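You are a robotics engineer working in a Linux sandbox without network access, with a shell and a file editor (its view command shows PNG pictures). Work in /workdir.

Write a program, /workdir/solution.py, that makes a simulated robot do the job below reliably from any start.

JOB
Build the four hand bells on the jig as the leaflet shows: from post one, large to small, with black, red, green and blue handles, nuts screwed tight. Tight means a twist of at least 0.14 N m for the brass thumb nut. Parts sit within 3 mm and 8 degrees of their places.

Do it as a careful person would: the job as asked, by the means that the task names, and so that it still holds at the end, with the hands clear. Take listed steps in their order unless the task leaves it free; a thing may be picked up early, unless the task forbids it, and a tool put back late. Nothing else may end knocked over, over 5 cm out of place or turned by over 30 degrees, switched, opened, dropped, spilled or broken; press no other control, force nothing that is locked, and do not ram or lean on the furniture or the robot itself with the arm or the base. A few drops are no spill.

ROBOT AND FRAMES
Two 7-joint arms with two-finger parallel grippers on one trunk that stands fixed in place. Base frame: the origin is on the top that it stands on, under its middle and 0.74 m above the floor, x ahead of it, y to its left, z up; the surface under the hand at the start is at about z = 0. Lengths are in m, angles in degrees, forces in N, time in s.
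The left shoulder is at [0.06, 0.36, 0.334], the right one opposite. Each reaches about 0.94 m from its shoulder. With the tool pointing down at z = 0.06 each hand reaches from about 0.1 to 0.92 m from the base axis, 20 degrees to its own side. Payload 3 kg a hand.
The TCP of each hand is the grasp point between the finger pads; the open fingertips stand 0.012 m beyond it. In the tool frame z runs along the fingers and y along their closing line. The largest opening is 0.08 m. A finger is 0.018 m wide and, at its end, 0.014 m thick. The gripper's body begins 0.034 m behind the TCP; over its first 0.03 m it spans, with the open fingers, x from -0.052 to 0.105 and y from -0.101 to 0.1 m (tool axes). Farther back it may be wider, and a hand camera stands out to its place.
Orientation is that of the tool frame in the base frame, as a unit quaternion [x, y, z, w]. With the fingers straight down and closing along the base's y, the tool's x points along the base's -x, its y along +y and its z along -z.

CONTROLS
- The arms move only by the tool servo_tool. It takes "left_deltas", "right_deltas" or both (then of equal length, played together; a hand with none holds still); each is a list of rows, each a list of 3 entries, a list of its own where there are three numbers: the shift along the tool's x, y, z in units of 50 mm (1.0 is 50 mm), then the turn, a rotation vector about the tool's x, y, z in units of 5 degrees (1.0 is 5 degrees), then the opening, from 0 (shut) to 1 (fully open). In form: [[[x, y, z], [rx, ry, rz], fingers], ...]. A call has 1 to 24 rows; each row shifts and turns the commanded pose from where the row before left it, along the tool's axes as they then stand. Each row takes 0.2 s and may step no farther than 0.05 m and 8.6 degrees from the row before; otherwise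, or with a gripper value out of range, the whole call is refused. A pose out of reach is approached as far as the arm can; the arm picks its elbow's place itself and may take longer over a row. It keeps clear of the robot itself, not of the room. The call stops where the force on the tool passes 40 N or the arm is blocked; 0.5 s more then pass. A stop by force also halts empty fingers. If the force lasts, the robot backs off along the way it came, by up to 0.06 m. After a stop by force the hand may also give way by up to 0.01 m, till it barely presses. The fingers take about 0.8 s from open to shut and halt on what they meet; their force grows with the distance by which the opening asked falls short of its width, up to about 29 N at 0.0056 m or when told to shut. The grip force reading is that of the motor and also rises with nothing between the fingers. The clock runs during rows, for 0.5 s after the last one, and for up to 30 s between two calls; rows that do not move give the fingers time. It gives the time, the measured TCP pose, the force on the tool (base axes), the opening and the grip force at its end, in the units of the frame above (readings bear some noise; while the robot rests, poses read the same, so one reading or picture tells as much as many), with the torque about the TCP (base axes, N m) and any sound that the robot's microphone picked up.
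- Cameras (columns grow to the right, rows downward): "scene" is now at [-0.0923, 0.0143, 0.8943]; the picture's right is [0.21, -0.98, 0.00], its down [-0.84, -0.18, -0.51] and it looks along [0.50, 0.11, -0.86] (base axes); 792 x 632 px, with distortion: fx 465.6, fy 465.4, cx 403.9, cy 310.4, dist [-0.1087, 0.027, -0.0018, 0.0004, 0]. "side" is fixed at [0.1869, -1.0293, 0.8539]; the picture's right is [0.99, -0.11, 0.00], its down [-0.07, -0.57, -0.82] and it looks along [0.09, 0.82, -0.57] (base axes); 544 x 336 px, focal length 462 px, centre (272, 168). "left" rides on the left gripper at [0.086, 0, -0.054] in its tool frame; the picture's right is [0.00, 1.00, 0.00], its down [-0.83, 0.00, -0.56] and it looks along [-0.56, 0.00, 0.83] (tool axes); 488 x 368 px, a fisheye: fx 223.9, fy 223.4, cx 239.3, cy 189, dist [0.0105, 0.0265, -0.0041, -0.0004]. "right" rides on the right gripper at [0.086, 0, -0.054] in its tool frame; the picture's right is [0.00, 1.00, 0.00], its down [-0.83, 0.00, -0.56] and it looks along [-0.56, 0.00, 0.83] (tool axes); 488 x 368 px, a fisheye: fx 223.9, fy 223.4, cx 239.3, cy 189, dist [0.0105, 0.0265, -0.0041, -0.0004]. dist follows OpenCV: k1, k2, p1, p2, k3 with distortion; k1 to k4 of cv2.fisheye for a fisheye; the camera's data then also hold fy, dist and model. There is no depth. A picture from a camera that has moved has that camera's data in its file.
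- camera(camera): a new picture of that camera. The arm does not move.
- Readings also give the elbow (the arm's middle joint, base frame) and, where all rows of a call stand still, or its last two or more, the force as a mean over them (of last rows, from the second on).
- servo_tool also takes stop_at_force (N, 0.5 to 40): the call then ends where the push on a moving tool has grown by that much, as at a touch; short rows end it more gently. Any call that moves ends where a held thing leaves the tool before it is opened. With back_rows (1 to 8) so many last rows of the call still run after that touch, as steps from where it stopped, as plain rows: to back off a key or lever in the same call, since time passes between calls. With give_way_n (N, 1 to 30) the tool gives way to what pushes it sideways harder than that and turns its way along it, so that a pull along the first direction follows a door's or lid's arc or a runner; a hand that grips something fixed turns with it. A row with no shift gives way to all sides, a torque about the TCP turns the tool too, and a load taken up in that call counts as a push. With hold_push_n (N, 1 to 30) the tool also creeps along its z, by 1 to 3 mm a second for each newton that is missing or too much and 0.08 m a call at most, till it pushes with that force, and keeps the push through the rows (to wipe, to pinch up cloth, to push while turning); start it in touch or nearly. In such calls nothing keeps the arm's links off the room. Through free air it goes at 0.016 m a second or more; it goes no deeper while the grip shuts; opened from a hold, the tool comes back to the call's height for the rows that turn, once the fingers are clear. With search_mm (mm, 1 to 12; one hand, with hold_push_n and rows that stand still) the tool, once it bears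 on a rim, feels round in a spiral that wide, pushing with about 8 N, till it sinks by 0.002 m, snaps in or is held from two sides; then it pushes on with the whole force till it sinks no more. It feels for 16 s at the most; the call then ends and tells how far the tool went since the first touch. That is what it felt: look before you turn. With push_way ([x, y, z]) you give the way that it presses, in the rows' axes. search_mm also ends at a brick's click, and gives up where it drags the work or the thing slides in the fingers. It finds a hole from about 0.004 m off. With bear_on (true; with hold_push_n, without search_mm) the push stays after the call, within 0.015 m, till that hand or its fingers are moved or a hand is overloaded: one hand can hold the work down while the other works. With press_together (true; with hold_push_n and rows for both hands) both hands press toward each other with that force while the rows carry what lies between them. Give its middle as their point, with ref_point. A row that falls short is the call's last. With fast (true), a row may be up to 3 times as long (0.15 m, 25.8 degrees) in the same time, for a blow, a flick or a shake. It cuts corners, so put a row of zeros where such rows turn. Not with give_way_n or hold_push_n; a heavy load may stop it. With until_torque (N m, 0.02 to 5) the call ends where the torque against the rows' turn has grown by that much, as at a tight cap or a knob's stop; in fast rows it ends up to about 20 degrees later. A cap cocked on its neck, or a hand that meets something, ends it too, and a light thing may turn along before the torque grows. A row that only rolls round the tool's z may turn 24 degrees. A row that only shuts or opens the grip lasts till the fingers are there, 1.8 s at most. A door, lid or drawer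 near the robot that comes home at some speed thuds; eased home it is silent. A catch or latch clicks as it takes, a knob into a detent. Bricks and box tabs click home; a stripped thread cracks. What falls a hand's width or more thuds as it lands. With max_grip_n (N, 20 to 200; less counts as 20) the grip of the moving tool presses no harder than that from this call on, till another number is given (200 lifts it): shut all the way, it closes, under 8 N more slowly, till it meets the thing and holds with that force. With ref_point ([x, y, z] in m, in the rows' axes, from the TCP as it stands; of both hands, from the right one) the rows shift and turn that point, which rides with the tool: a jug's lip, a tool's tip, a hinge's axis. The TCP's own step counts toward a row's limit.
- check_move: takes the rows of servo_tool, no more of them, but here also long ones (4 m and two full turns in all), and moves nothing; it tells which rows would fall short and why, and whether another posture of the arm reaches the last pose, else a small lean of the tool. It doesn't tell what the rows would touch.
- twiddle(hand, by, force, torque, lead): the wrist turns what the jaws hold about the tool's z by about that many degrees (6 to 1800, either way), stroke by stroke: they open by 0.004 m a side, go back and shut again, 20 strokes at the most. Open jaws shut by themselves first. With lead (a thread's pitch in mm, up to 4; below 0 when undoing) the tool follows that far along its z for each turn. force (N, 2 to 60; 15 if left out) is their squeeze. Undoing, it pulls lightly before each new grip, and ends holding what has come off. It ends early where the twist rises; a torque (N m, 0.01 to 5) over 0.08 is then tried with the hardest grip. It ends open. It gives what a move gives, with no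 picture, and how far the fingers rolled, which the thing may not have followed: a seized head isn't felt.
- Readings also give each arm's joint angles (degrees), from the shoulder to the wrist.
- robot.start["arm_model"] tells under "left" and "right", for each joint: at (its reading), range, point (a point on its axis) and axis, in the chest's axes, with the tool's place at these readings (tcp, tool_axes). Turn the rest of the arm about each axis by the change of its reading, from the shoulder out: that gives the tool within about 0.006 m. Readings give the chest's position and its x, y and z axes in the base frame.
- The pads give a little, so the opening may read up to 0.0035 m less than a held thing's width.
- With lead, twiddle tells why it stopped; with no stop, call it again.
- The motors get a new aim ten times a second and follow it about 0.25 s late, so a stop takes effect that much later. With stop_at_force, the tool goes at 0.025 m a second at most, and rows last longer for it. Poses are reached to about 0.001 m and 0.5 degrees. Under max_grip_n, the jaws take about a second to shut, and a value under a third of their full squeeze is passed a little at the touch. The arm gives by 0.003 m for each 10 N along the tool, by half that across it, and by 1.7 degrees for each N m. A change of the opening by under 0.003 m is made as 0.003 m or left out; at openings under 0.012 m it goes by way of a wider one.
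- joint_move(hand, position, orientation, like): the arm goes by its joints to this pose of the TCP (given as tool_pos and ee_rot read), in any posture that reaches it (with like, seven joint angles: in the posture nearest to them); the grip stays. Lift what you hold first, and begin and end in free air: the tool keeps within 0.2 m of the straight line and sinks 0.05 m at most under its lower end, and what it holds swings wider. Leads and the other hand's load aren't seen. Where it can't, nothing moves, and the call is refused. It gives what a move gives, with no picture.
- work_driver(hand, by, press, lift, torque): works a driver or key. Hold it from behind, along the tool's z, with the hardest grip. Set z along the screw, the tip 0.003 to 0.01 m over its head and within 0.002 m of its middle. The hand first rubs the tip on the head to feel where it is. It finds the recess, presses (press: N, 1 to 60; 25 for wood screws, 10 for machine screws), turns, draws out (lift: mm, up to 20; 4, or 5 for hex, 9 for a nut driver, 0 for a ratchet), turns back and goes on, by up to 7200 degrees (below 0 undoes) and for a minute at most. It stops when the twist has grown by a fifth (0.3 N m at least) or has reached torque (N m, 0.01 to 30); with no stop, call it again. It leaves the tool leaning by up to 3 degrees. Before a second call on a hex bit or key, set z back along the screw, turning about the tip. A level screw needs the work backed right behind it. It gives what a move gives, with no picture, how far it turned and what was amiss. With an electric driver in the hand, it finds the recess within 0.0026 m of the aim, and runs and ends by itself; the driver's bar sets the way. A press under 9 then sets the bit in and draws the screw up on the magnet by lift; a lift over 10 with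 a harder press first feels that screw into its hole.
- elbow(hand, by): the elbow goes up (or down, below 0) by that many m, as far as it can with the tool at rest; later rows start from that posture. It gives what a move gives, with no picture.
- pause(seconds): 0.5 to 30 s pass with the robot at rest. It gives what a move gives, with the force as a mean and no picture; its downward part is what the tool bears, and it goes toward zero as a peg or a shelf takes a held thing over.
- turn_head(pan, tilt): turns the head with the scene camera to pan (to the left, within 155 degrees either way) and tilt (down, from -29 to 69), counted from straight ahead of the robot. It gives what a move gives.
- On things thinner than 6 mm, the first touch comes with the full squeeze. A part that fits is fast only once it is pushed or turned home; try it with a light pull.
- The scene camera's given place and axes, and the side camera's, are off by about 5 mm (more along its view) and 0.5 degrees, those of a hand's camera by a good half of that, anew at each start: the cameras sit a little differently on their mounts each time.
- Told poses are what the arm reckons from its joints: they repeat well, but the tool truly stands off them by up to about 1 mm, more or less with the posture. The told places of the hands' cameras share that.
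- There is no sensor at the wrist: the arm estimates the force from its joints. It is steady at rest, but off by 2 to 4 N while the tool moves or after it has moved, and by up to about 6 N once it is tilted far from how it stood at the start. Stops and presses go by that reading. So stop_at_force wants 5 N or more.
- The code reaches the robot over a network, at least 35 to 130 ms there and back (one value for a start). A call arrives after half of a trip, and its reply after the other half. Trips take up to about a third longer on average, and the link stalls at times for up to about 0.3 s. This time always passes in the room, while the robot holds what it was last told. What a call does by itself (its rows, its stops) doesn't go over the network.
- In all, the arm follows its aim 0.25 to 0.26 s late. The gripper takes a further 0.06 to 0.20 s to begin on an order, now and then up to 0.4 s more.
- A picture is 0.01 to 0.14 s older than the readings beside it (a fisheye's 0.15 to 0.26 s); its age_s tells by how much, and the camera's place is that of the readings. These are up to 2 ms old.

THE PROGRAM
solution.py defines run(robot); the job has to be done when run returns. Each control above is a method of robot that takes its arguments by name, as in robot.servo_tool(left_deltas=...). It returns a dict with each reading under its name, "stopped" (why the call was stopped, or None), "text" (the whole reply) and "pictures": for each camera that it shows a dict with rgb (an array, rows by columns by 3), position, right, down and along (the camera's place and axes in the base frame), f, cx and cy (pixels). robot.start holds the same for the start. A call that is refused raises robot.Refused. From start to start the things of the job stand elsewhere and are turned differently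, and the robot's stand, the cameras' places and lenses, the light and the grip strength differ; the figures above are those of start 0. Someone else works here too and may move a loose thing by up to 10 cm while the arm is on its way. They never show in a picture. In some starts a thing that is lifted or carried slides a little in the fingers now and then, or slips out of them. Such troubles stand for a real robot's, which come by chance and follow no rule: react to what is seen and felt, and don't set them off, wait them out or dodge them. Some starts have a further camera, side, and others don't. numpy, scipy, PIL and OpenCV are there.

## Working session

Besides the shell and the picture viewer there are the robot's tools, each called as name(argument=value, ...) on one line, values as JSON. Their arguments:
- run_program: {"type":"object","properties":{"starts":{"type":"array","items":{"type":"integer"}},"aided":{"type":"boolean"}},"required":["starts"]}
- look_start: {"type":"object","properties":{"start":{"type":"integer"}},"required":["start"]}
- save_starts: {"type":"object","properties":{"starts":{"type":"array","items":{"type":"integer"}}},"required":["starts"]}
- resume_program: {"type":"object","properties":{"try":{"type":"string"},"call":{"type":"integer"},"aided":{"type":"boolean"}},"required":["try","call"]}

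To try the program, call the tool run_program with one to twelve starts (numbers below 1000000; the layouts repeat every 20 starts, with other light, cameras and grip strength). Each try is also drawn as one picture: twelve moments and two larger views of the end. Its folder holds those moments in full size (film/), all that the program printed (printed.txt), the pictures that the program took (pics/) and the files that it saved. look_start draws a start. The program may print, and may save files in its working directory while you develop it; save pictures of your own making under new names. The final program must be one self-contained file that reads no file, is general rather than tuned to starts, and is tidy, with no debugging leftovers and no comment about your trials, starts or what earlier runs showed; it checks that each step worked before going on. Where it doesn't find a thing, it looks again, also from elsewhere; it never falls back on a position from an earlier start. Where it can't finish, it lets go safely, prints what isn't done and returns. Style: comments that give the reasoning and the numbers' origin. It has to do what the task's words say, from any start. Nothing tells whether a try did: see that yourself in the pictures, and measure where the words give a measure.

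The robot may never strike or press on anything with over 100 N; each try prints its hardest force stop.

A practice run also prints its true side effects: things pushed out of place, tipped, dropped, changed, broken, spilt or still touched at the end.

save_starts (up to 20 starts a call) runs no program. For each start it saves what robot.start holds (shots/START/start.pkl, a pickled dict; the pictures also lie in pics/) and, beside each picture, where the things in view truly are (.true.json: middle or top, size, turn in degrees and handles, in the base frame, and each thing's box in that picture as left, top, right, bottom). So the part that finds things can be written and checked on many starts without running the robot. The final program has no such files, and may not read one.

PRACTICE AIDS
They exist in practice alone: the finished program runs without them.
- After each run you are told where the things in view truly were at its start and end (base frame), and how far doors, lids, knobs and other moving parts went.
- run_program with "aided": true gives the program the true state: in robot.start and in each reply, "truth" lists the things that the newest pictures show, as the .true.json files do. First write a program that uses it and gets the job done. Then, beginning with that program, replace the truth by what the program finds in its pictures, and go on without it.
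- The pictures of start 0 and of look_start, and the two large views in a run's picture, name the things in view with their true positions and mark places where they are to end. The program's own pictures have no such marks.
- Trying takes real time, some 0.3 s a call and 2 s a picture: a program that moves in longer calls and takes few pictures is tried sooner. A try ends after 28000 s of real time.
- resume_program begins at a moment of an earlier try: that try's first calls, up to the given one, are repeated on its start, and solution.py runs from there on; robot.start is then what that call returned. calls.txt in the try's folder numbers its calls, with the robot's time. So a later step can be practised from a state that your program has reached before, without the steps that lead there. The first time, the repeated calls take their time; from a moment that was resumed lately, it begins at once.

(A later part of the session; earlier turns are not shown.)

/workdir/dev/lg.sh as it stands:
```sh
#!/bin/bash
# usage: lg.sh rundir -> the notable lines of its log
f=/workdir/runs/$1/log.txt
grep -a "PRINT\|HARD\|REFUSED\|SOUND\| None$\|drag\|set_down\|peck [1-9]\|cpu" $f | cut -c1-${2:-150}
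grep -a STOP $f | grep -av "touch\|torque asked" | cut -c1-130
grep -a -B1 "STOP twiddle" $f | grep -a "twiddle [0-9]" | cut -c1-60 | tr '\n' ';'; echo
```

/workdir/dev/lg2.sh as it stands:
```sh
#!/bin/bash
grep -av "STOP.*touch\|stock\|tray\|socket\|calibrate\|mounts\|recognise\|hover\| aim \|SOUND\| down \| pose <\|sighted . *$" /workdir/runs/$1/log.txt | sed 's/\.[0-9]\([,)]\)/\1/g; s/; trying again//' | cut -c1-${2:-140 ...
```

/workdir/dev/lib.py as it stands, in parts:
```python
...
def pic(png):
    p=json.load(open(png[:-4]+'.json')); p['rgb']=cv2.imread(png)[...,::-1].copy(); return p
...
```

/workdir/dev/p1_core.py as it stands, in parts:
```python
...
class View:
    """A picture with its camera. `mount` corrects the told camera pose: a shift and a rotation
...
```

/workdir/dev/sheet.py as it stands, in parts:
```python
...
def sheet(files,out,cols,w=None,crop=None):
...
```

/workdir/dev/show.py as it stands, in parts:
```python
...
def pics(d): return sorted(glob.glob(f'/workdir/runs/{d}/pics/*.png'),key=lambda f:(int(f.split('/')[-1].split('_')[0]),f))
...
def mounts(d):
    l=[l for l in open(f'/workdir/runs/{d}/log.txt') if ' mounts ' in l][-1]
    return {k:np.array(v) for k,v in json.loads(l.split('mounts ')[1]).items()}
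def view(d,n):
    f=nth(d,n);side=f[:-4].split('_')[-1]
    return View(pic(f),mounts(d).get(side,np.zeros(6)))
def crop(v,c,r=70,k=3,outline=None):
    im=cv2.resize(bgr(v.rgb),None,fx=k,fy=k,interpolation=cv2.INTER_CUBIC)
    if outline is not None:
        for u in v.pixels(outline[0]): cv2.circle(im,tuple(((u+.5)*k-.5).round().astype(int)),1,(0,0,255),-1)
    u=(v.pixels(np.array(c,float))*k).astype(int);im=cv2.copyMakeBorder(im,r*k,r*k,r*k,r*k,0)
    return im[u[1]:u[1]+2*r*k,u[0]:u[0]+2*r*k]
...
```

```bash
cd /workdir/dev; ./lg2.sh 032_start14 170 | tail -60
```

```text
c995 p143 twiddle 20 520.0000 (223,301,150) [0.04, 0.03, 0.03] [62, 36, 16, 95, -12, 50, 87.7] 0.0328
c996 p143 twiddle 20 560.0000 (223,301,150) [0.14, 0.14, -0.01] [61, 36, 16, 95, -12, 50, 82.7] 0.0318
c997 p143 twiddle 20 600.0000 (224,301,151) [0.15, -0.01, -0.25] [58, 36, 20, 95, -15, 50, 63.4] 0.0315
c998 p143 twiddle 20 640.0000 (224,301,150) [0.04, -0.04, -0.12] [64, 35, 12, 95, -9, 50, 99.8] 0.0325
c999 p143 twiddle 20 680.0000 (224,301,151) [-0, 0.15, -0.14] [63, 36, 15, 95, -11, 50, 85.8] 0.0328
c1000 p143 twiddle 20 720.0000 (224,302,150) [0.02, -0.08, -0.05] [62, 36, 15, 94, -11, 50, 81.0] 0.0318
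c1001 p143 twiddle 20 760.0000 (224,302,150) [-0.04, 0.14, -0.05] [59, 37, 19, 94, -14, 51, 61.5] 0.0315
c1002 p143 twiddle 20 800.0000 (224,302,150) [0.08, 0.04, 0.09] [65, 36, 11, 94, -8, 50, 98.1] 0.0325
c1003 p143 twiddle 20 840.0000 (224,302,150) [0.01, -0.09, -0.14] [63, 36, 14, 94, -10, 50, 84.1] 0.0328
c1004 p143 twiddle 20 880.0000 (224,302,150) [0.07, -0.08, -0.12] [63, 36, 15, 94, -10, 50, 79.1] 0.0318
c1005 p143 twiddle 20 920.0000 (223,302,150) [-0.07, -0.21, -0.09] [60, 36, 18, 94, -13, 51, 60.2] 0.0315
c1006 p143 twiddle 20 960.0000 (224,301,150) [-0.27, -0.06, -0.18] [66, 35, 11, 94, -7, 50, 96.6] 0.0325
c1007 p143 twiddle 20 1000.0000 (224,302,150) [-0.16, 0, -0.26] [64, 36, 13, 94, -9, 50, 82.3] 0.0328
c1008 p143 twiddle 20 1040.0000 (224,302,151) [-0.05, -0.15, -0.06] [61, 36, 17, 94, -11, 51, 63.1] 0.0315
c1009 p143 twiddle 20 1080.0000 (224,302,150) [-0.13, -0, -0.05] [67, 35, 10, 94, -6, 50, 100.2] 0.0325
c1010 p143 twiddle 20 1120.0000 (224,302,150) [-0.03, -0.15, 0.02] [65, 36, 12, 94, -8, 50, 86.2] 0.0328
c1011 p143 twiddle 20 1160.0000 (223,302,150) [-0.04, 0.02, -0.24] [64, 36, 13, 94, -8, 50, 81.5] 0.0318
c1012 p143 twiddle 20 1200.0000 (222,302,149) [0, -0.12, -0.21] [61, 36, 17, 95, -11, 50, 62.2] 0.0315
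c1013 p143 twiddle 20 1240.0000 (222,302,149) [0.17, -0.02, -0.09] [67, 35, 9, 95, -5, 50, 99.1] 0.0325
c1014 p143 twiddle 20 1280.0000 (222,302,149) [-0.16, 0, 0.02] [65, 35, 12, 95, -7, 49, 85.3] 0.0328
c1015 p143 twiddle 20 1320.0000 (222,302,149) [-0.18, 0.06, 0.04] [64, 35, 13, 95, -8, 49, 80.6] 0.0312
c1016 p143 twiddle 20 1360.0000 (222,301,149) [-0.01, 0.15, -0.1] [61, 36, 16, 96, -11, 49, 61.4] 0.0325
c1017 p143 twiddle 20 1400.0000 (223,301,149) [-0.05, 0.08, 0.05] [67, 35, 9, 96, -5, 48, 97.9] 0.0325
c1018 p143 twiddle 20 1440.0000 (223,301,149) [-0, 0.11, -0.21] [65, 35, 12, 96, -7, 49, 84.4] 0.0328
c1019 p143 twiddle 20 1480.0000 (223,301,149) [0.12, -0.13, -0.07] [65, 35, 12, 96, -8, 49, 80.1] 0.0318
c1020 p143 twiddle 20 1520.0000 (223,301,149) [-0.14, 0.04, -0.07] [61, 36, 16, 96, -11, 49, 60.3] 0.0315
c1021 p143 twiddle 20 1560.0000 (223,301,149) [-0.15, -0, 0.0] [67, 35, 9, 96, -5, 48, 96.7] 0.0325
c1022 p143 twiddle 20 1600.0000 (223,300,148) [0.02, 0.11, -0.14] [65, 35, 12, 96, -7, 48, 82.8] 0.0330
c1023 p143 twiddle 20 1640.0000 (223,301,149) [0.08, 0.03, 0.07] [62, 35, 15, 96, -10, 48, 63.8] 0.0315
c1024 p143 twiddle 20 1680.0000 (223,300,148) [-0.11, -0.09, -0.07] [68, 34, 8, 97, -4, 47, 100.4] 0.0325
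c1025 p143 twiddle 20 1720.0000 (223,300,148) [0.03, 0.26, -0.19] [66, 35, 11, 97, -6, 47, 86.7] 0.0330
c1026 p143 twiddle 20 1760.0000 (223,300,148) [-0.05, 0.12, -0.04] [65, 35, 11, 97, -7, 47, 82.0] 0.0323
c1027 p143 twiddle 20 1800.0000 (222,300,148) [-0, 0.26, -0.29] [62, 35, 15, 97, -10, 47, 62.7] 0.0323
c1028 p143 twiddle 20 1840.0000 (223,301,147) [0.17, 0.06, -0.08] [68, 34, 8, 97, -4, 47, 99.3] 0.0323
c1029 p143 twiddle 20 1880.0000 (223,300,147) [-0.28, -0.15, -0.04] [66, 35, 11, 97, -6, 47, 85.4] 0.0325
c1030 p143 twiddle 20 1920.0000 (223,300,146) [-0.01, -0.04, -0.16] [65, 35, 12, 97, -7, 47, 80.7] 0.0325
c1031 p143 twiddle 20 1960.0000 (223,300,146) [-0.34, 0.07, -0.09] [62, 35, 15, 97, -10, 47, 62.0] 0.0328
c1032 p143 twiddle 20 2000.0000 (223,300,146) [-0.38, -0.29, -0.11] [68, 34, 8, 97, -4, 46, 98.3] 0.0328
c1033 p143 twiddle 20 2040.0000 (223,300,146) [-0.32, -0.08, -0.18] [66, 35, 11, 97, -6, 46, 84.3] 0.0330
c1034 p143 twiddle 20 2080.0000 (223,300,146) [0.04, -0.15, -0.09] [62, 35, 14, 97, -9, 47, 65.3] 0.0330
c1035 p143 twiddle 20 2120.0000 (223,300,146) [-0, -0.11, -0.13] [69, 34, 7, 97, -4, 46, 101.8] 0.0320
c1036 p143 twiddle 20 2160.0000 (223,299,146) [-0.04, -0.01, -0.08] [66, 34, 10, 97, -6, 46, 87.8] 0.0315
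c1037 p143 twiddle 20 2200.0000 (223,300,146) [0, -0.14, 0.01] [65, 35, 11, 97, -6, 46, 83.2] 0.0325
c1038 p143 twiddle 20 2240.0000 (223,300,146) [-0.09, 0, -0.1] [62, 35, 15, 97, -9, 47, 64.0] 0.0330
c1039 p143 twiddle 20 2280.0000 (223,300,146) [0.01, -0.02, -0.18] [69, 34, 7, 97, -4, 46, 100.5] 0.0330
c1040 p143 twiddle 20 2320.0000 (223,300,146) [-0, 0.19, -0.16] [66, 35, 10, 97, -6, 46, 86.9] 0.0330
c1041 p143 twiddle 20 2360.0000 (223,300,146) [-0, -0, 0.0] [66, 35, 11, 97, -6, 46, 82.4] 0.0330
c1042 p143 twiddle 20 2400.0000 (223,299,146) [-0.01, 0.17, -0.05] [62, 35, 15, 97, -9, 47, 63.3] 0.0340
c1043 p143 twiddle 20 2440.0000 (223,300,145) [-0.11, 0.04, -0.02] [68, 34, 7, 97, -4, 46, 99.6] 0.0320
c1044 p143 twiddle 20 2480.0000 (223,300,145) [-0.12, 0, -0.09] [66, 35, 10, 97, -6, 46, 85.8] 0.0315
c1045 p143 twiddle 20 2520.0000 (223,300,145) [-0.16, 0.03, -0.27] [65, 35, 11, 97, -6, 46, 81.1] 0.0325
c1046 p143 twiddle 20 2560.0000 (223,300,144) [0.03, 0.22, -0.1] [65, 35, 12, 96, -7, 47, 77.2] 0.0325
c1047 p143 twiddle 20 2600.0000 (223,300,144) [-0.05, -0.16, 0.0] [64, 35, 12, 97, -7, 47, 74.2] 0.0320
c1048 p143 STOP twiddle the twist at the wrist rose to the torque asked for
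c1048 p143 twiddle 20 2622.0000 (223,301,144) [-0.02, 0.06, -0.11] [68, 35, 8, 97, -4, 47, 96.1] 0.0340
c1051 p143 PRINT the right arm fell short of [0.243 0.378 0.27 ]
c1053 p143 PRINT Stopped: the right arm fell short of [0.243 0.378 0.27 ]
c1055 p143 PRINT Stopped: the right arm fell short of [0.243 0.378 0.27 ]
c1055 p143 PRINT Not done: the nut of bell 4 is not tight
c1055 p143 cpu 181.1570
```

View /workdir/runs/032_start14/film.png

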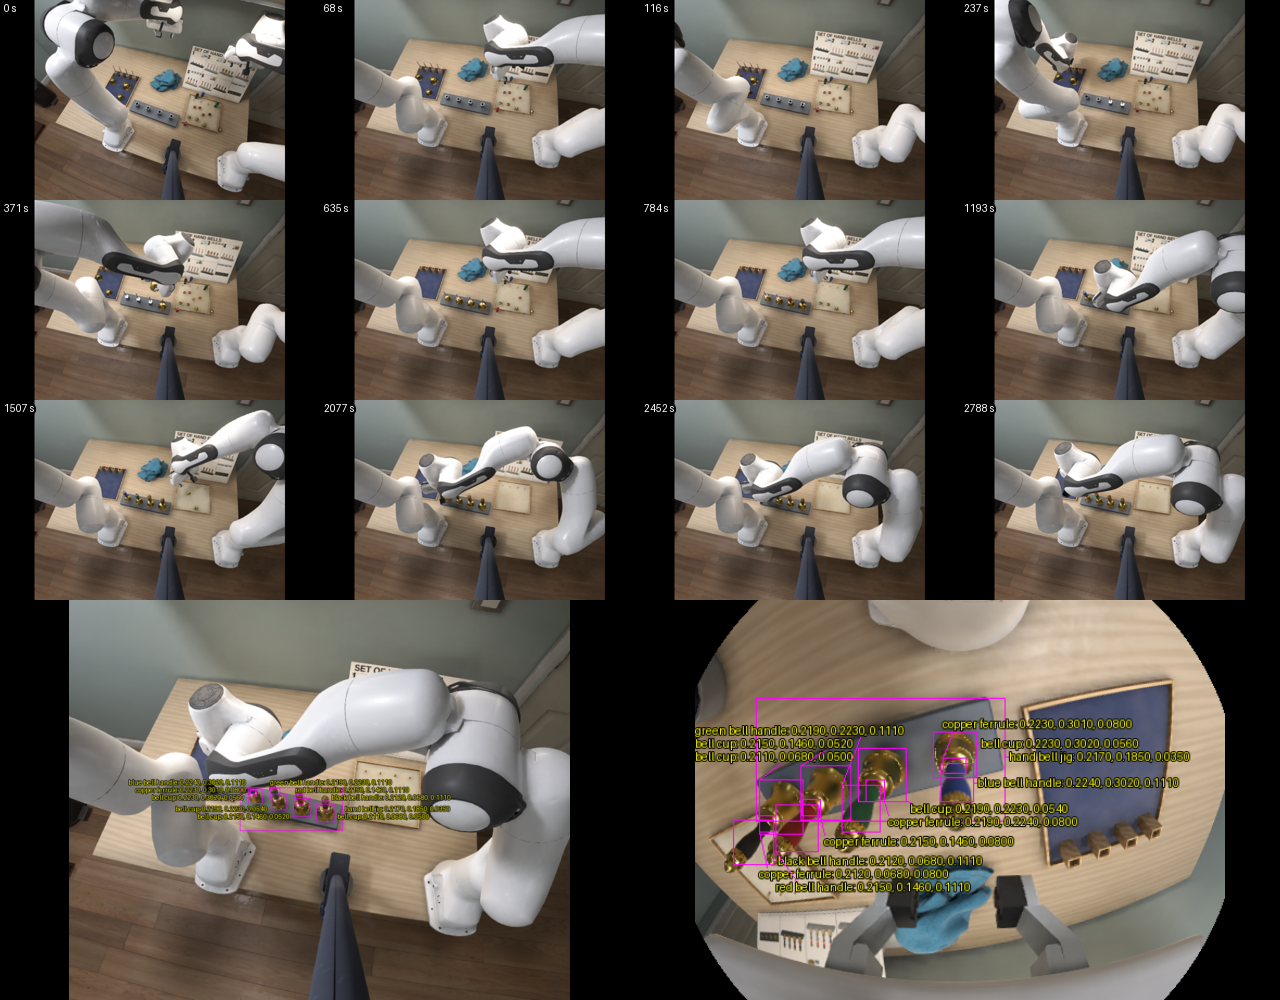

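```bash
cd /workdir/dev; ./lg2.sh 032_start14 150 | grep -av "twiddle 20 \|peck 0 0 0\| gap " | tail -75; sed -n 1048,1058p ../runs/032_start14/calls.txt | cut -c1-260
```

```text
c196 p33 chosen largest cup@(349,446,6) <l (349,446,41) y15 p15 o12 m107>
c228 p38 sighted 0 large cup@(240,546,6)
c228 p38 chosen large cup@(240,546,6) <l (240,546,37) y15 p30 o12 m105>
c260 p43 sighted 0 small cup@(359,565,6)
c260 p43 chosen small cup@(359,565,6) <l (359,565,33) y120 p30 o12 m105>
c291 p48 sighted 0 smallest cup@(253,452,6)
c291 p48 chosen smallest cup@(253,452,6) <l (253,452,29) y15 p45 o12 m85>
c327 p53 sighted 0 ferrule@(347,-97,6) ferrule@(303,-129,6) ferrule@(319,-171,6) ferrule@(342,-62,6)
c327 p53 chosen ferrule@(347,-97,6) <r (347,-97,19) y60 p0 o12 m117>
c357 p58 sighted 0 ferrule@(341,-62,6) ferrule@(303,-129,6) ferrule@(319,-171,6)
c357 p58 chosen ferrule@(341,-62,6) <r (341,-62,19) y45 p0 o12 m117>
c389 p63 sighted 0 ferrule@(303,-129,6) ferrule@(319,-171,6)
c389 p63 chosen ferrule@(303,-129,6) <r (303,-129,21) y0 p15 o12 m111>
c421 p68 sighted 0 ferrule@(319,-171,6)
c421 p68 chosen ferrule@(319,-171,6) <r (319,-171,21) y105 p15 o12 m106>
c454 p73 sighted 0 black handle@(418,-57,6) black handle@(225,17,8)ax178/88 black handle@(248,19,8)ax-176/88
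c454 p73 chosen black handle@(418,-57,6) <r (418,-57,46) y0 p0 o12 m117>
c484 p78 sighted 0 red handle@(204,-29,0)
c484 p78 chosen red handle@(204,-29,0) <r (204,-29,40) y45 p0 o12 m117>
c506 p80 peck 1.4000 0 0 (1,0,-8) 0.0210
c520 p83 sighted 0 green handle@(394,-200,6)
c520 p83 chosen green handle@(394,-200,6) <r (394,-200,46) y0 p0 o12 m117>
c553 p88 sighted 0 blue handle@(444,-95,0)
c553 p88 chosen blue handle@(444,-95,0) <r (444,-95,40) y345 p-15 o12 m111>
c586 p93 sighted 0 nut@(258,-96,6) nut@(258,-44,6) nut@(229,-257,10)ax21/90 nut@(243,-158,16)ax134/90
c586 p93 chosen nut@(258,-96,6) <r (258,-96,21) y0 p15 o12 m111>
c614 p97 twiddle 90 900.0000 (210,67,149) [0.07, -0.02, -0.04] [42, 3, 27, 146, -2, 30, 27.0] 0.0318
c615 p97 twiddle 90 1800.0000 (210,67,149) [0.02, 0.04, -0.05] [37, 3, 32, 147, -4, 29, 28.5] 0.0318
c616 p97 STOP twiddle the twist at the wrist rose to the torque asked for
c616 p97 twiddle 90 2158.0000 (210,68,149) [-0.27, -0.33, -0.07] [36, 3, 34, 146, -4, 29, 9.6] 0.0315
c626 p99 sighted 0 nut@(258,-44,6) nut@(229,-257,10)ax21/90 nut@(243,-158,16)ax134/90
c626 p99 chosen nut@(258,-44,6) <r (258,-44,19) y60 p0 o12 m117>
c647 p101 peck 1.4000 0 0 (1,0,-5) 0.0195
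c658 p103 twiddle 90 900.0000 (214,146,151) [0.05, -0.18, 0.04] [49, 14, 23, 131, -9, 36, 19.8] 0.0323
c659 p103 twiddle 90 1800.0000 (215,145,148) [0.06, 0.18, -0.08] [44, 15, 28, 131, -11, 36, 21.5] 0.0330
c660 p103 STOP twiddle the twist at the wrist rose to the torque asked for
c660 p103 twiddle 90 2135.0000 (215,145,147) [-0.18, 0.01, -0.02] [34, 17, 38, 131, -18, 37, -38.4] 0.0320
c669 p105 sighted 0 nut@(230,-257,10)ax24/90 nut@(243,-157,16)ax134/90
c691 p108 closely 3 nut@(230,-257,10)ax24/90 nut@(229,-258,10)ax22/90 0.4463
c691 p108 chosen nut@(229,-258,10)ax22/90 <l (240,-256,13) y277 p0 o14 m20>
c700 p108 set_down <l (335,-92,19) y200 p0 o12 m192> nut@(331,-81,16)ax-55/90
c721 p110 sighted 0 nut@(243,-158,16)ax134/90 nut@(333,-81,16)ax-66/90
c742 p113 closely 3 nut@(243,-158,16)ax134/90 nut@(244,-157,16)ax134/90 0.5557
c742 p113 chosen nut@(244,-157,16)ax134/90 <l (240,-153,29) y134 p0 o12 m36>
c751 p113 PRINT the fingers closed to 16.5 mm on the nut
c766 p115 sighted 0 nut@(247,-155,16)ax134/90 nut@(333,-80,16)ax-68/90
c779 p118 closely 3 nut@(333,-80,16)ax-68/90 nut@(333,-80,16)ax-66/90 0.5584
c779 p118 chosen nut@(333,-80,16)ax-66/90 <r (336,-87,22) y114 p-22 o12 m247>
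c788 p118 set_down <r (332,-75,21) y160 p45 o12 m391> nut@(334,-75,12)ax-20/23
c803 p120 sighted 0 nut@(333,-75,6) nut@(247,-155,16)ax134/90
c803 p120 chosen nut@(333,-75,6) <r (333,-75,19) y0 p0 o12 m117>
c832 p124 twiddle 90 900.0000 (218,223,150) [0.06, 0.04, -0.14] [65, 23, 10, 115, -5, 41, 18.3] 0.0325
c833 p124 twiddle 90 1800.0000 (218,223,148) [-0.03, -0.08, 0.02] [63, 24, 11, 114, -6, 42, 18.8] 0.0325
c834 p124 STOP twiddle the twist at the wrist rose to the torque asked for
c834 p124 twiddle 90 2210.0000 (218,223,148) [0.05, 0.09, -0.15] [62, 24, 12, 114, -7, 43, 18.8] 0.0330
c844 p126 sighted 0 nut@(247,-155,16)ax134/90
c865 p129 closely 3 nut@(247,-155,16)ax134/90 nut@(248,-154,16)ax134/90 0.5625
c865 p129 chosen nut@(248,-154,16)ax134/90 <l (244,-151,22) y314 p-22 o8 m151>
c874 p129 set_down <l (330,-117,21) y40 p45 o12 m408> nut@(327,-119,15)ax-140/23
c895 p131 sighted 0 nut@(327,-120,6)
c895 p131 chosen nut@(327,-120,6) <r (327,-120,19) y330 p0 o12 m117>
c908 p132 STOP joint_move stopped (right hand): the held thing left the tool; the commanded pose
c908 p132 PRINT the right arm was stopped: stopped (right hand): the held thing left the tool; the commanded pose is now the measured one
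c916 p134 sighted 0 nut@(280,-75,16)ax90/90
c930 p137 closely 3 nut@(280,-75,16)ax90/90 nut@(280,-75,16)ax92/90 0.5844
c930 p137 chosen nut@(280,-75,16)ax92/90 <r (280,-65,22) y92 p35 o12 m230>
c940 p137 set_down <r (345,-77,21) y180 p-30 o12 m392> nut@(344,-77,11)ax180/25
c953 p139 sighted 0 nut@(346,-78,6)
c953 p139 chosen nut@(346,-78,6) <r (346,-78,21) y0 p15 o12 m111>
c1048 p143 STOP twiddle the twist at the wrist rose to the torque asked for
c1051 p143 PRINT the right arm fell short of [0.243 0.378 0.27 ]
c1053 p143 PRINT Stopped: the right arm fell short of [0.243 0.378 0.27 ]
c1055 p143 PRINT Stopped: the right arm fell short of [0.243 0.378 0.27 ]
c1055 p143 PRINT Not done: the nut of bell 4 is not tight
c1055 p143 cpu 181.1570
1048 2781.6 s twiddle
1049 2782.4 s servo_tool
1050 2783.6 s servo_tool
1051 2784.4 s servo_tool
1052 2785.3 s servo_tool
1053 2786.1 s servo_tool
1054 2786.9 s servo_tool
1055 2787.7 s servo_tool
```

```bash
cd /workdir/dev; ./lg.sh 032_start13; ./lg2.sh 032_start13 150 | grep -av "twiddle [0-9]\|peck 0 0 0\| gap " | tail -48
```

```text
c152 p25 peck 1.4000 0 0 (2.2,1.1,-13.1) 0.0048
c622 p96 PRINT the left arm was stopped: stopped in row 4 (left hand): the held thing left the tool; the commanded pose is now the measured one; tryin
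c667 p101 set_down <l (341.8,-229.4,21.8) y60 p45 o12 m385> nut@(340.4,-231.8,12.5)ax-120/23
c709 p105 peck 1.4000 0 0 (-0.8,0.9,0.1) 0.0194
c766 p112 set_down <l (339.0,-245.3,22.2) y260 p-30 o12 m402> nut@(338.9,-245.8,10.9)ax-100/25
c792 p115 PRINT the nut is not where it was seen; trying again
c863 p126 set_down <r (323.0,-56.0,13.6) y320 p0 o12 m168> nut@(315.0,-65.6,10.8)ax50/90
c893 p130 REFUSED joint_move (239.5,-319.5,270.0) it found no way there; nothing moved
c893 p130 PRINT the left arm finds no way to [ 0.239 -0.32   0.1  ]; trying again
c938 p135 set_down <l (326.6,-215.6,21.8) y60 p45 o12 m408> nut@(325.9,-216.8,12.5)ax-120/23
c1022 p145 PRINT the fingers closed to 0.0 mm on the nut; trying again
c1024 p145 PRINT Stopped: the left arm fell short of [ 0.258 -0.404  0.27 ]
c1031 p145 PRINT Not done: bell 4 lacks: nut
c1031 p145 cpu 202.8677
c622 p96 STOP servo_tool stopped in row 4 (left hand): the held thing left the tool; the comman
c1021 p145 STOP servo_tool stopped in row 5 (left hand): the force on the tool passed its limit a
c725 p107 twiddle 90 1800.0000 (274.8,195.2,148.7) [-0.21, 0;c831 p121 twiddle 90 1800.0000 (232.7,127.4,150.3) [-0.32, 0;c987 p141 twiddle 90 1800.0000 (190.5,61.5,149.3) [-0.2, 0.2;
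c592 p93 sighted 0 nut@(368,-255,16)ax66/90 nut@(263,-178,16)ax-0/90 nut@(248,-90,10)ax174/90 nut@(236,-332,16)ax74/90
c605 p96 closely 3 nut@(368,-255,16)ax66/90 nut@(369,-255,16)ax68/90 0.5648
c605 p96 chosen nut@(369,-255,16)ax68/90 <l (371,-250,22) y248 p-22 o8 m165>
c622 p96 STOP servo_tool stopped in row 4 (left hand): the held thing left the tool; the comman
c622 p96 PRINT the left arm was stopped: stopped in row 4 (left hand): the held thing left the tool; the commanded pose is now the measured one
c637 p98 sighted 0 nut@(361,-265,16)ax70/90 nut@(263,-179,16)ax0/90 nut@(248,-90,10)ax174/90 nut@(236,-331,16)ax78/90
c650 p101 closely 3 nut@(361,-265,16)ax70/90 nut@(362,-264,16)ax72/90 0.5614
c650 p101 chosen nut@(362,-264,16)ax72/90 <l (365,-257,22) y252 p-22 o12 m161>
c667 p101 set_down <l (341,-229,21) y60 p45 o12 m385> nut@(340,-231,12)ax-120/23
c688 p103 sighted 0 nut@(340,-229,6) nut@(248,-91,10)ax168/90 nut@(263,-178,16)ax-4/90 nut@(236,-332,16)ax80/90
c688 p103 chosen nut@(340,-229,6) <r (340,-229,21) y0 p15 o12 m111>
c709 p105 peck 1.4000 0 0 (-0,0,0) 0.0194
c713 p105 peck -1.4000 0 0 (1,-0,-5) 0.0194
c726 p107 STOP twiddle the twist at the wrist rose to the torque asked for
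c736 p109 sighted 0 nut@(263,-178,16)ax-4/90 nut@(248,-90,10)ax174/90 nut@(236,-332,16)ax74/90
c757 p112 closely 3 nut@(263,-178,16)ax-4/90 nut@(263,-179,16)ax-2/90 0.5391
c757 p112 chosen nut@(263,-179,16)ax-2/90 <l (273,-179,22) y-2 p35 o12 m251>
c766 p112 set_down <l (339,-245,22) y260 p-30 o12 m402> nut@(338,-245,10)ax-100/25
c788 p114 sighted 0 nut@(339,-244,6) nut@(236,-332,16)ax78/90 nut@(248,-90,10)ax170/90
c788 p114 chosen nut@(339,-244,6) <r (339,-244,21) y15 p15 o12 m111>
c792 p115 PRINT the nut is not where it was seen
c800 p117 sighted 0 nut@(273,-217,6) nut@(248,-90,10)ax173/90 nut@(236,-332,16)ax76/90
c800 p117 chosen nut@(273,-217,6) <r (273,-217,22) y15 p30 o12 m105>
c832 p121 STOP twiddle the twist at the wrist rose to the torque asked for
c841 p123 sighted 0 nut@(248,-90,10)ax172/90 nut@(236,-332,16)ax74/90
c854 p126 closely 3 nut@(248,-90,10)ax172/90 nut@(249,-90,10)ax176/90 0.5091
c854 p126 chosen nut@(249,-90,10)ax176/90 <r (237,-89,13) y446 p0 o16 m47>
c863 p126 set_down <r (323,-56,13) y320 p0 o12 m168> nut@(315,-65,10)ax50/90
c876 p128 sighted 0 nut@(236,-332,16)ax74/90 nut@(313,-65,10)ax50/90
c892 p130 closely 2 nut@(236,-332,16)ax74/90 nut@(236,-331,16)ax78/90 0.5195
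c892 p130 chosen nut@(236,-331,16)ax78/90 <l (239,-319,29) y168 p0 o16 m-15>
c893 p130 REFUSED joint_move (239,-319,270) it found no way there; nothing moved
c893 p130 PRINT the left arm finds no way to [ 0.239 -0.32   0.1  ]
c908 p132 sighted 0 nut@(236,-332,16)ax74/90 nut@(313,-64,10)ax51/90
c929 p135 closely 3 nut@(313,-64,10)ax51/90 nut@(313,-65,10)ax47/90 0.5220
c929 p135 chosen nut@(313,-65,10)ax47/90 <l (318,-59,16) y227 p-22 o12 m247>
c938 p135 set_down <l (326,-215,21) y60 p45 o12 m408> nut@(325,-216,12)ax-120/23
c958 p137 sighted 0 nut@(324,-214,6) nut@(235,-332,16)ax74/90
c958 p137 chosen nut@(324,-214,6) <r (324,-214,21) y15 p15 o12 m109>
c988 p141 STOP twiddle the twist at the wrist rose to the torque asked for
c997 p143 sighted 0 nut@(236,-331,16)ax78/90
c1013 p145 closely 2 nut@(236,-331,16)ax78/90 nut@(236,-331,16)ax78/90 0.5062
c1013 p145 chosen nut@(236,-331,16)ax78/90 <l (238,-325,29) y243 p0 o14 m-29>
c1021 p145 STOP servo_tool stopped in row 5 (left hand): the force on the tool passed its limit a
c1022 p145 PRINT the fingers closed to 0.0 mm on the nut
c1024 p145 PRINT Stopped: the left arm fell short of [ 0.258 -0.404  0.27 ]
c1031 p145 PRINT Not done: bell 4 lacks: nut
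c1031 p145 cpu 202.8677
```

View /workdir/runs/032_start13/film.png

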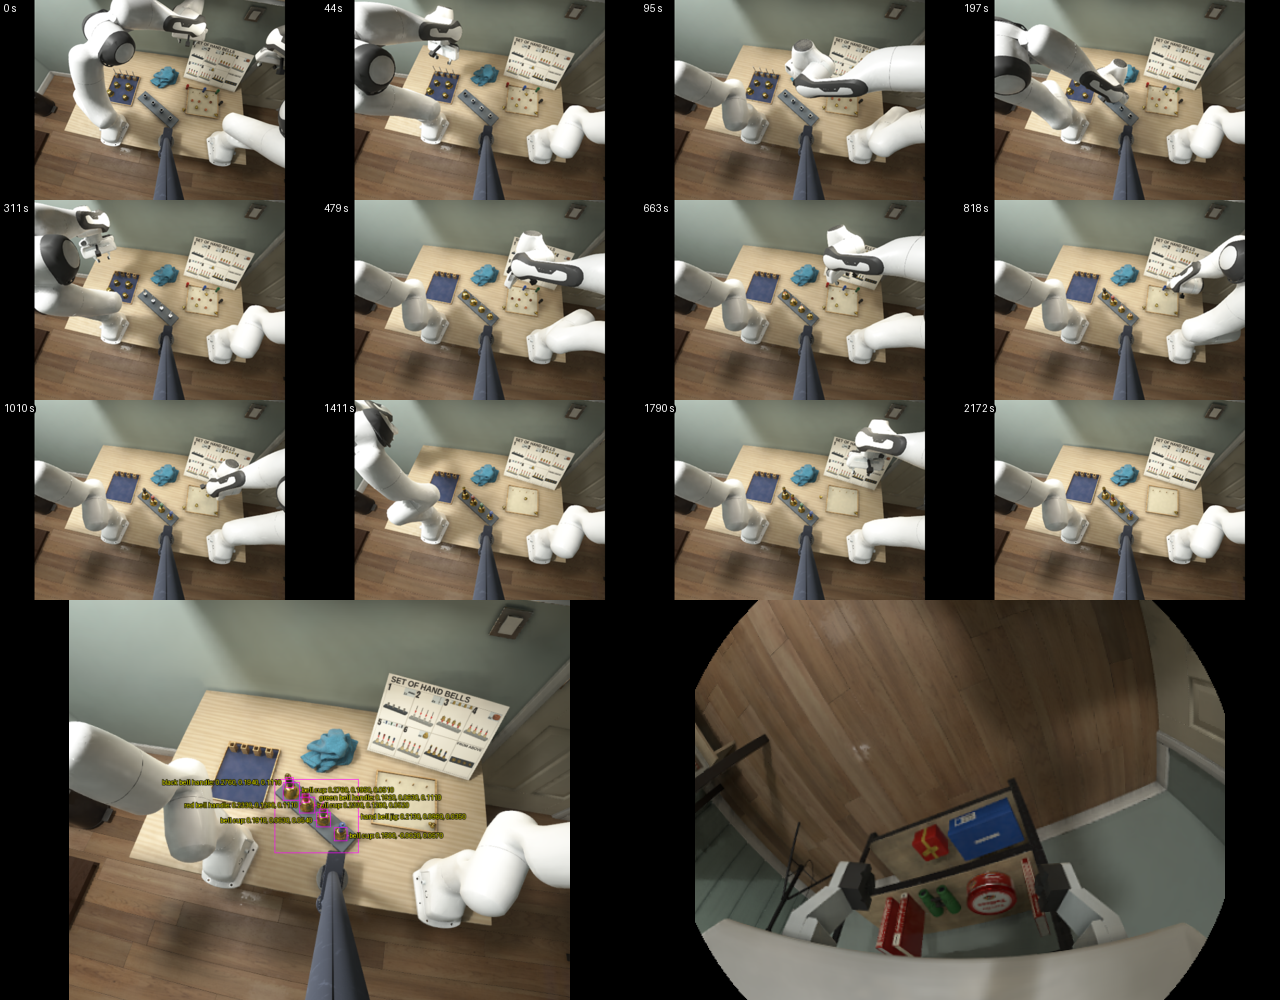

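```bash
cd /workdir/dev; ./lg.sh 032_start7 | cut -c1-130; ./lg2.sh 032_start7 130 | grep -av "twiddle [0-9]\|peck 0 0 0\| gap \|set_down\|drag" | tail -52; cat show.py; ls ../runs/032_start13/pics | tail -8
```

```text
c444 p70 peck 1.4000 0 0 (1.7,0.7,-8.7) 0.0178
c541 p85 set_down <r (175.9,59.5,18.7) y340 p0 o12 m124> green handle@(181.5,33.4,9.2)ax100/88
c597 p90 set_down <r (343.0,-67.4,53.1) y80 p55 o12 m442> green handle@(341.7,-74.8,6.9)ax-100/3
c736 p111 set_down <r (321.5,-65.6,20.2) y40 p0 o12 m183> nut@(317.4,-69.0,16.9)ax40/90
c771 p116 set_down <r (330.6,-67.2,21.8) y300 p45 o12 m394> nut@(329.4,-65.2,12.5)ax120/23
c848 p127 set_down <r (342.4,-75.9,20.7) y140 p0 o12 m191> nut@(334.0,-85.6,16.8)ax50/90
c884 p132 set_down <r (336.6,-71.4,21.8) y140 p45 o12 m396> nut@(338.3,-72.9,12.5)ax-40/23
c884 p132 REFUSED joint_move (336.6,-71.4,270.0) it found no way there; nothing moved
c884 p132 PRINT the right arm finds no way to [ 0.337 -0.071  0.072]; trying again
c928 p137 PRINT the fingers closed to 16.6 mm on the nut; trying again
c968 p142 set_down <r (336.0,-71.4,21.8) y140 p45 o12 m396> nut@(337.8,-72.9,12.7)ax-40/23
c1017 p149 peck 1.4000 0 0 (1.7,-0.2,-5.4) 0.0203
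c1071 p156 PRINT the nut slipped out of the fingers; trying again
c1118 p161 PRINT the fingers closed to 1.1 mm on the nut; trying again
c1165 p166 PRINT the fingers closed to 17.1 mm on the nut; trying again
c1211 p171 set_down <l (326.1,-120.9,29.5) y20 p0 o12 m196> nut@(321.7,-109.3,16.9)ax-70/90
c1253 p176 set_down <r (335.8,-71.6,21.8) y140 p45 o12 m420> nut@(338.5,-73.9,11.9)ax-40/15
c1301 p183 cpu 253.2540
c1070 p156 STOP servo_tool stopped in row 4 (left hand): the held thing left the tool; the comman
c704 p106 twiddle 90 1688.0000 (294.3,307.7,148.7) [-0.05, 0;c815 p122 twiddle 90 1800.0000 (293.8,229.9,148.7) [0.12, 0.;c1029 p1
c715 p108 sighted 0 nut@(296,-44,16)ax136/90 nut@(415,-133,16)ax-82/90 nut@(241,-213,16)ax143/90
c727 p111 closely 3 nut@(296,-44,16)ax136/90 nut@(295,-44,16)ax138/90 0.6002
c727 p111 chosen nut@(295,-44,16)ax138/90 <r (291,-40,19) y138 p0 o7 m86>
c749 p113 sighted 0 nut@(321,-69,16)ax44/90 nut@(415,-133,16)ax-82/90 nut@(240,-212,16)ax142/90
c762 p116 closely 3 nut@(321,-69,16)ax44/90 nut@(319,-68,16)ax42/90 0.6001
c762 p116 chosen nut@(319,-68,16)ax42/90 <r (325,-63,22) y222 p-22 o12 m236>
c786 p118 sighted 0 nut@(332,-66,6) nut@(416,-133,16)ax-86/90 nut@(241,-212,16)ax144/90
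c786 p118 chosen nut@(332,-66,6) <r (332,-66,19) y45 p0 o12 m117>
c816 p122 STOP twiddle the twist at the wrist rose to the torque asked for
c826 p124 sighted 0 nut@(415,-133,16)ax-84/90 nut@(240,-213,16)ax140/90
c839 p127 closely 3 nut@(415,-133,16)ax-84/90 nut@(414,-133,16)ax-84/90 0.5498
c839 p127 chosen nut@(414,-133,16)ax-84/90 <r (416,-145,19) y6 p0 o16 m64>
c861 p129 sighted 0 nut@(338,-86,16)ax50/90 nut@(240,-213,16)ax142/90
c874 p132 closely 3 nut@(338,-86,16)ax50/90 nut@(337,-86,16)ax50/90 0.5658
c874 p132 chosen nut@(337,-86,16)ax50/90 <r (342,-80,22) y230 p-22 o12 m247>
c884 p132 REFUSED joint_move (336,-71,270) it found no way there; nothing moved
c884 p132 PRINT the right arm finds no way to [ 0.337 -0.071  0.072]
c897 p134 sighted 0 nut@(338,-86,16)ax50/90 nut@(241,-212,16)ax144/90
c919 p137 closely 3 nut@(241,-212,16)ax144/90 nut@(238,-213,16)ax144/90 0.4751
c919 p137 chosen nut@(238,-213,16)ax144/90 <l (234,-210,29) y144 p0 o12 m36>
c928 p137 PRINT the fingers closed to 16.6 mm on the nut
c945 p139 sighted 0 nut@(338,-86,16)ax50/90 nut@(241,-213,16)ax142/90
c958 p142 closely 3 nut@(338,-86,16)ax50/90 nut@(337,-86,16)ax52/90 0.5761
c958 p142 chosen nut@(337,-86,16)ax52/90 <r (342,-80,22) y232 p-22 o12 m185>
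c982 p144 sighted 0 nut@(339,-73,6) nut@(241,-213,16)ax140/90
c995 p147 closely 3 nut@(339,-73,6) nut@(338,-73,6) 0.6242
c995 p147 chosen nut@(338,-73,6) <r (338,-73,19) y0 p0 o12 m117>
c1017 p149 peck 1.4000 0 0 (1,-0,-5) 0.0203
c1030 p151 STOP twiddle the twist at the wrist rose to the torque asked for
c1040 p153 sighted 0 nut@(241,-213,16)ax140/90
c1062 p156 closely 3 nut@(241,-213,16)ax140/90 nut@(239,-214,16)ax140/90 0.4963
c1062 p156 chosen nut@(239,-214,16)ax140/90 <l (230,-206,29) y230 p0 o16 m16>
c1070 p156 STOP servo_tool stopped in row 4 (left hand): the held thing left the tool; the comman
c1071 p156 PRINT the nut slipped out of the fingers
c1087 p158 sighted 0 nut@(244,-210,16)ax143/90
c1109 p161 closely 3 nut@(244,-210,16)ax143/90 nut@(242,-211,16)ax141/90 0.5068
c1109 p161 chosen nut@(242,-211,16)ax141/90 <l (237,-207,29) y321 p0 o12 m-24>
c1118 p161 PRINT the fingers closed to 1.1 mm on the nut
c1135 p163 sighted 0 nut@(245,-210,16)ax140/90
c1156 p166 closely 3 nut@(245,-210,16)ax140/90 nut@(243,-210,16)ax142/90 0.5049
c1156 p166 chosen nut@(243,-210,16)ax142/90 <l (236,-206,29) y352 p0 o16 m-26>
c1165 p166 PRINT the fingers closed to 17.1 mm on the nut
c1181 p168 sighted 0 nut@(244,-213,16)ax172/90
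c1202 p171 closely 3 nut@(244,-213,16)ax172/90 nut@(243,-214,16)ax176/90 0.4654
c1202 p171 chosen nut@(243,-214,16)ax176/90 <l (230,-213,29) y266 p0 o16 m17>
c1231 p173 sighted 0 nut@(324,-108,16)ax-70/90
c1244 p176 closely 3 nut@(324,-108,16)ax-70/90 nut@(323,-108,16)ax-68/90 0.5558
c1244 p176 chosen nut@(323,-108,16)ax-68/90 <r (326,-116,22) y112 p-30 o12 m246>
c1268 p178 sighted 0 nut@(340,-73,6)
c1281 p181 closely 3 nut@(340,-73,6) nut@(339,-73,6) 0.6194
c1281 p181 chosen nut@(339,-73,6) <r (339,-73,19) y0 p0 o12 m117>
c1301 p183 cpu 253.2540
import sys,glob
from lib import *
def pics(d): return sorted(glob.glob(f'/workdir/runs/{d}/pics/*.png'),key=lambda f:(int(f.split('/')[-1].split('_')[0]),f))
def nth(d,n):
    P=[f for f in pics(d) if not f.split('/')[-1].startswith('000_')]
    return P[n-1]
def mounts(d):
    l=[l for l in open(f'/workdir/runs/{d}/log.txt') if ' mounts ' in l][-1]
    return {k:np.array(v) for k,v in json.loads(l.split('mounts ')[1]).items()}
def view(d,n):
    f=nth(d,n);side=f[:-4].split('_')[-1]
    return View(pic(f),mounts(d).get(side,np.zeros(6)))
def crop(v,c,r=70,k=3,outline=None):
    im=cv2.resize(bgr(v.rgb),None,fx=k,fy=k,interpolation=cv2.INTER_CUBIC)
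    if outline is not None:
        for u in v.pixels(outline[0]): cv2.circle(im,tuple(((u+.5)*k-.5).round().astype(int)),1,(0,0,255),-1)
    u=(v.pixels(np.array(c,float))*k).astype(int);im=cv2.copyMakeBorder(im,r*k,r*k,r*k,r*k,0)
    return im[u[1]:u[1]+2*r*k,u[0]:u[0]+2*r*k]
if __name__=='__main__':
    ims=[]
    for n in sys.argv[2:]:
        im=cv2.imread(nth(sys.argv[1],int(n)));cv2.putText(im,n,(5,20),0,0.7,(0,255,255),2);ims.append(im)
    sheet(ims,'a.png',3,488)
976_right.json
976_right.png
980_right.json
980_right.png
985_right.json
985_right.png
997_left.json
997_left.png
```

```bash
cd /workdir/dev; grep -a "stock" ../runs/032_start7/log.txt | tail -1 | cut -c1-100; grep -a "stock" ../runs/032_start13/log.txt | tail -1| cut -c1-100;  grep -a "stock" ../runs/032_start14/log.txt | tail -1| cut -c1-100; python - <<'E'
from show import *
import glob
def byc(d,c):
    P=[f for f in pics(d) if int(f.split('/')[-1].split('_')[0])<=c]
    return P
ims=[]
for d,c,p in (('032_start7',919,(0.239,-0.213,0.016)),('032_start13',1013,(0.236,-0.331,0.016)),('032_start14',742,(0.244,-0.157,0.016))):
    for f in byc(d,c)[-3:]:
        side=f[:-4].split('_')[-1]
        v=View(pic(f),mounts(d)[side])
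        ims.append(crop(v,p,60,3))
sheet(ims,'a.png',3,360)
E
```

```text
c1268 p178 stock (326.0,-121.0,0.0) -0.2000 nut@(340.0,-73.5,6.0)
c997 p143 stock (323.5,-221.0,0.0) 0.2000 nut@(236.9,-331.7,16.4)ax78/90
c953 p139 stock (324.0,-122.5,0.0) 0.0000 nut@(346.0,-78.0,6.0)Traceback (most recent call last):
  File "<stdin>", line 12, in <module>
  File "/workdir/dev/sheet.py", line 7, in sheet
    if w: im=cv2.resize(im,(w,int(im.shape[0]*w/im.shape[1])),interpolation=cv2.INTER_CUBIC if w>im.shape[1] else cv2.INTER_AREA)
             ~~~~~~~~~~^^^^^^^^^^^^^^^^^^^^^^^^^^^^^^^^^^^^^^^^^^^^^^^^^^^^^^^^^^^^^^^^^^^^^^^^^^^^^^^^^^^^^^^^^^^^^^^^^^^^^^^^^^
cv2.error: OpenCV(4.12.0) /io/opencv/modules/imgproc/src/resize.cpp:4208: error: (-215:Assertion failed) !ssize.empty() in function 'resize'
```

View /workdir/dev/a.png

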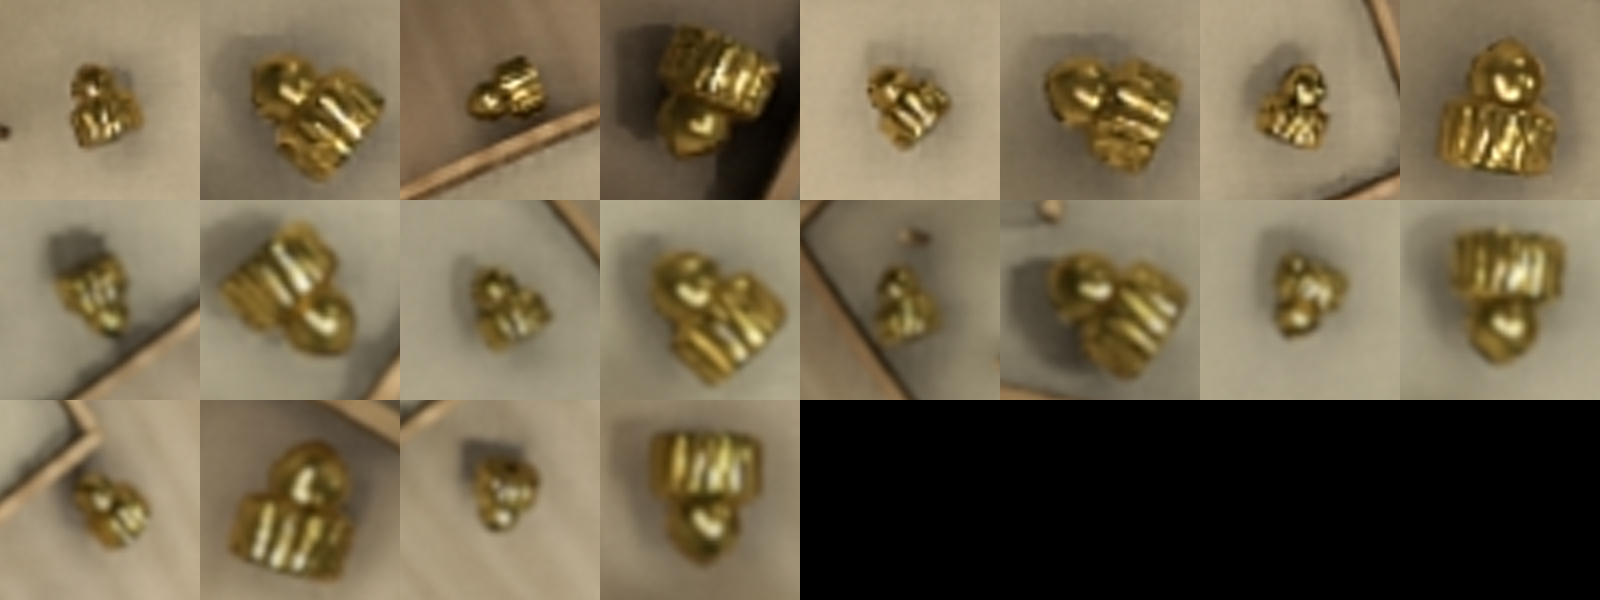

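```bash
cd /workdir/dev; python - <<'E'
from show import *
ims=[]
for d,ns,p in (('032_start7',(135,136,137),(0.239,-0.213,0.016)),('032_start13',(143,144,145),(0.236,-0.331,0.016)),('032_start14',(111,112,113),(0.244,-0.157,0.016))):
    for n in ns:
        im=crop(view(d,n),p,60,3)
        ims.append(im if im.size else np.zeros((360,360,3),np.uint8))
sheet(ims,'a.png',3,300)
E
```

```text
(no output)
```

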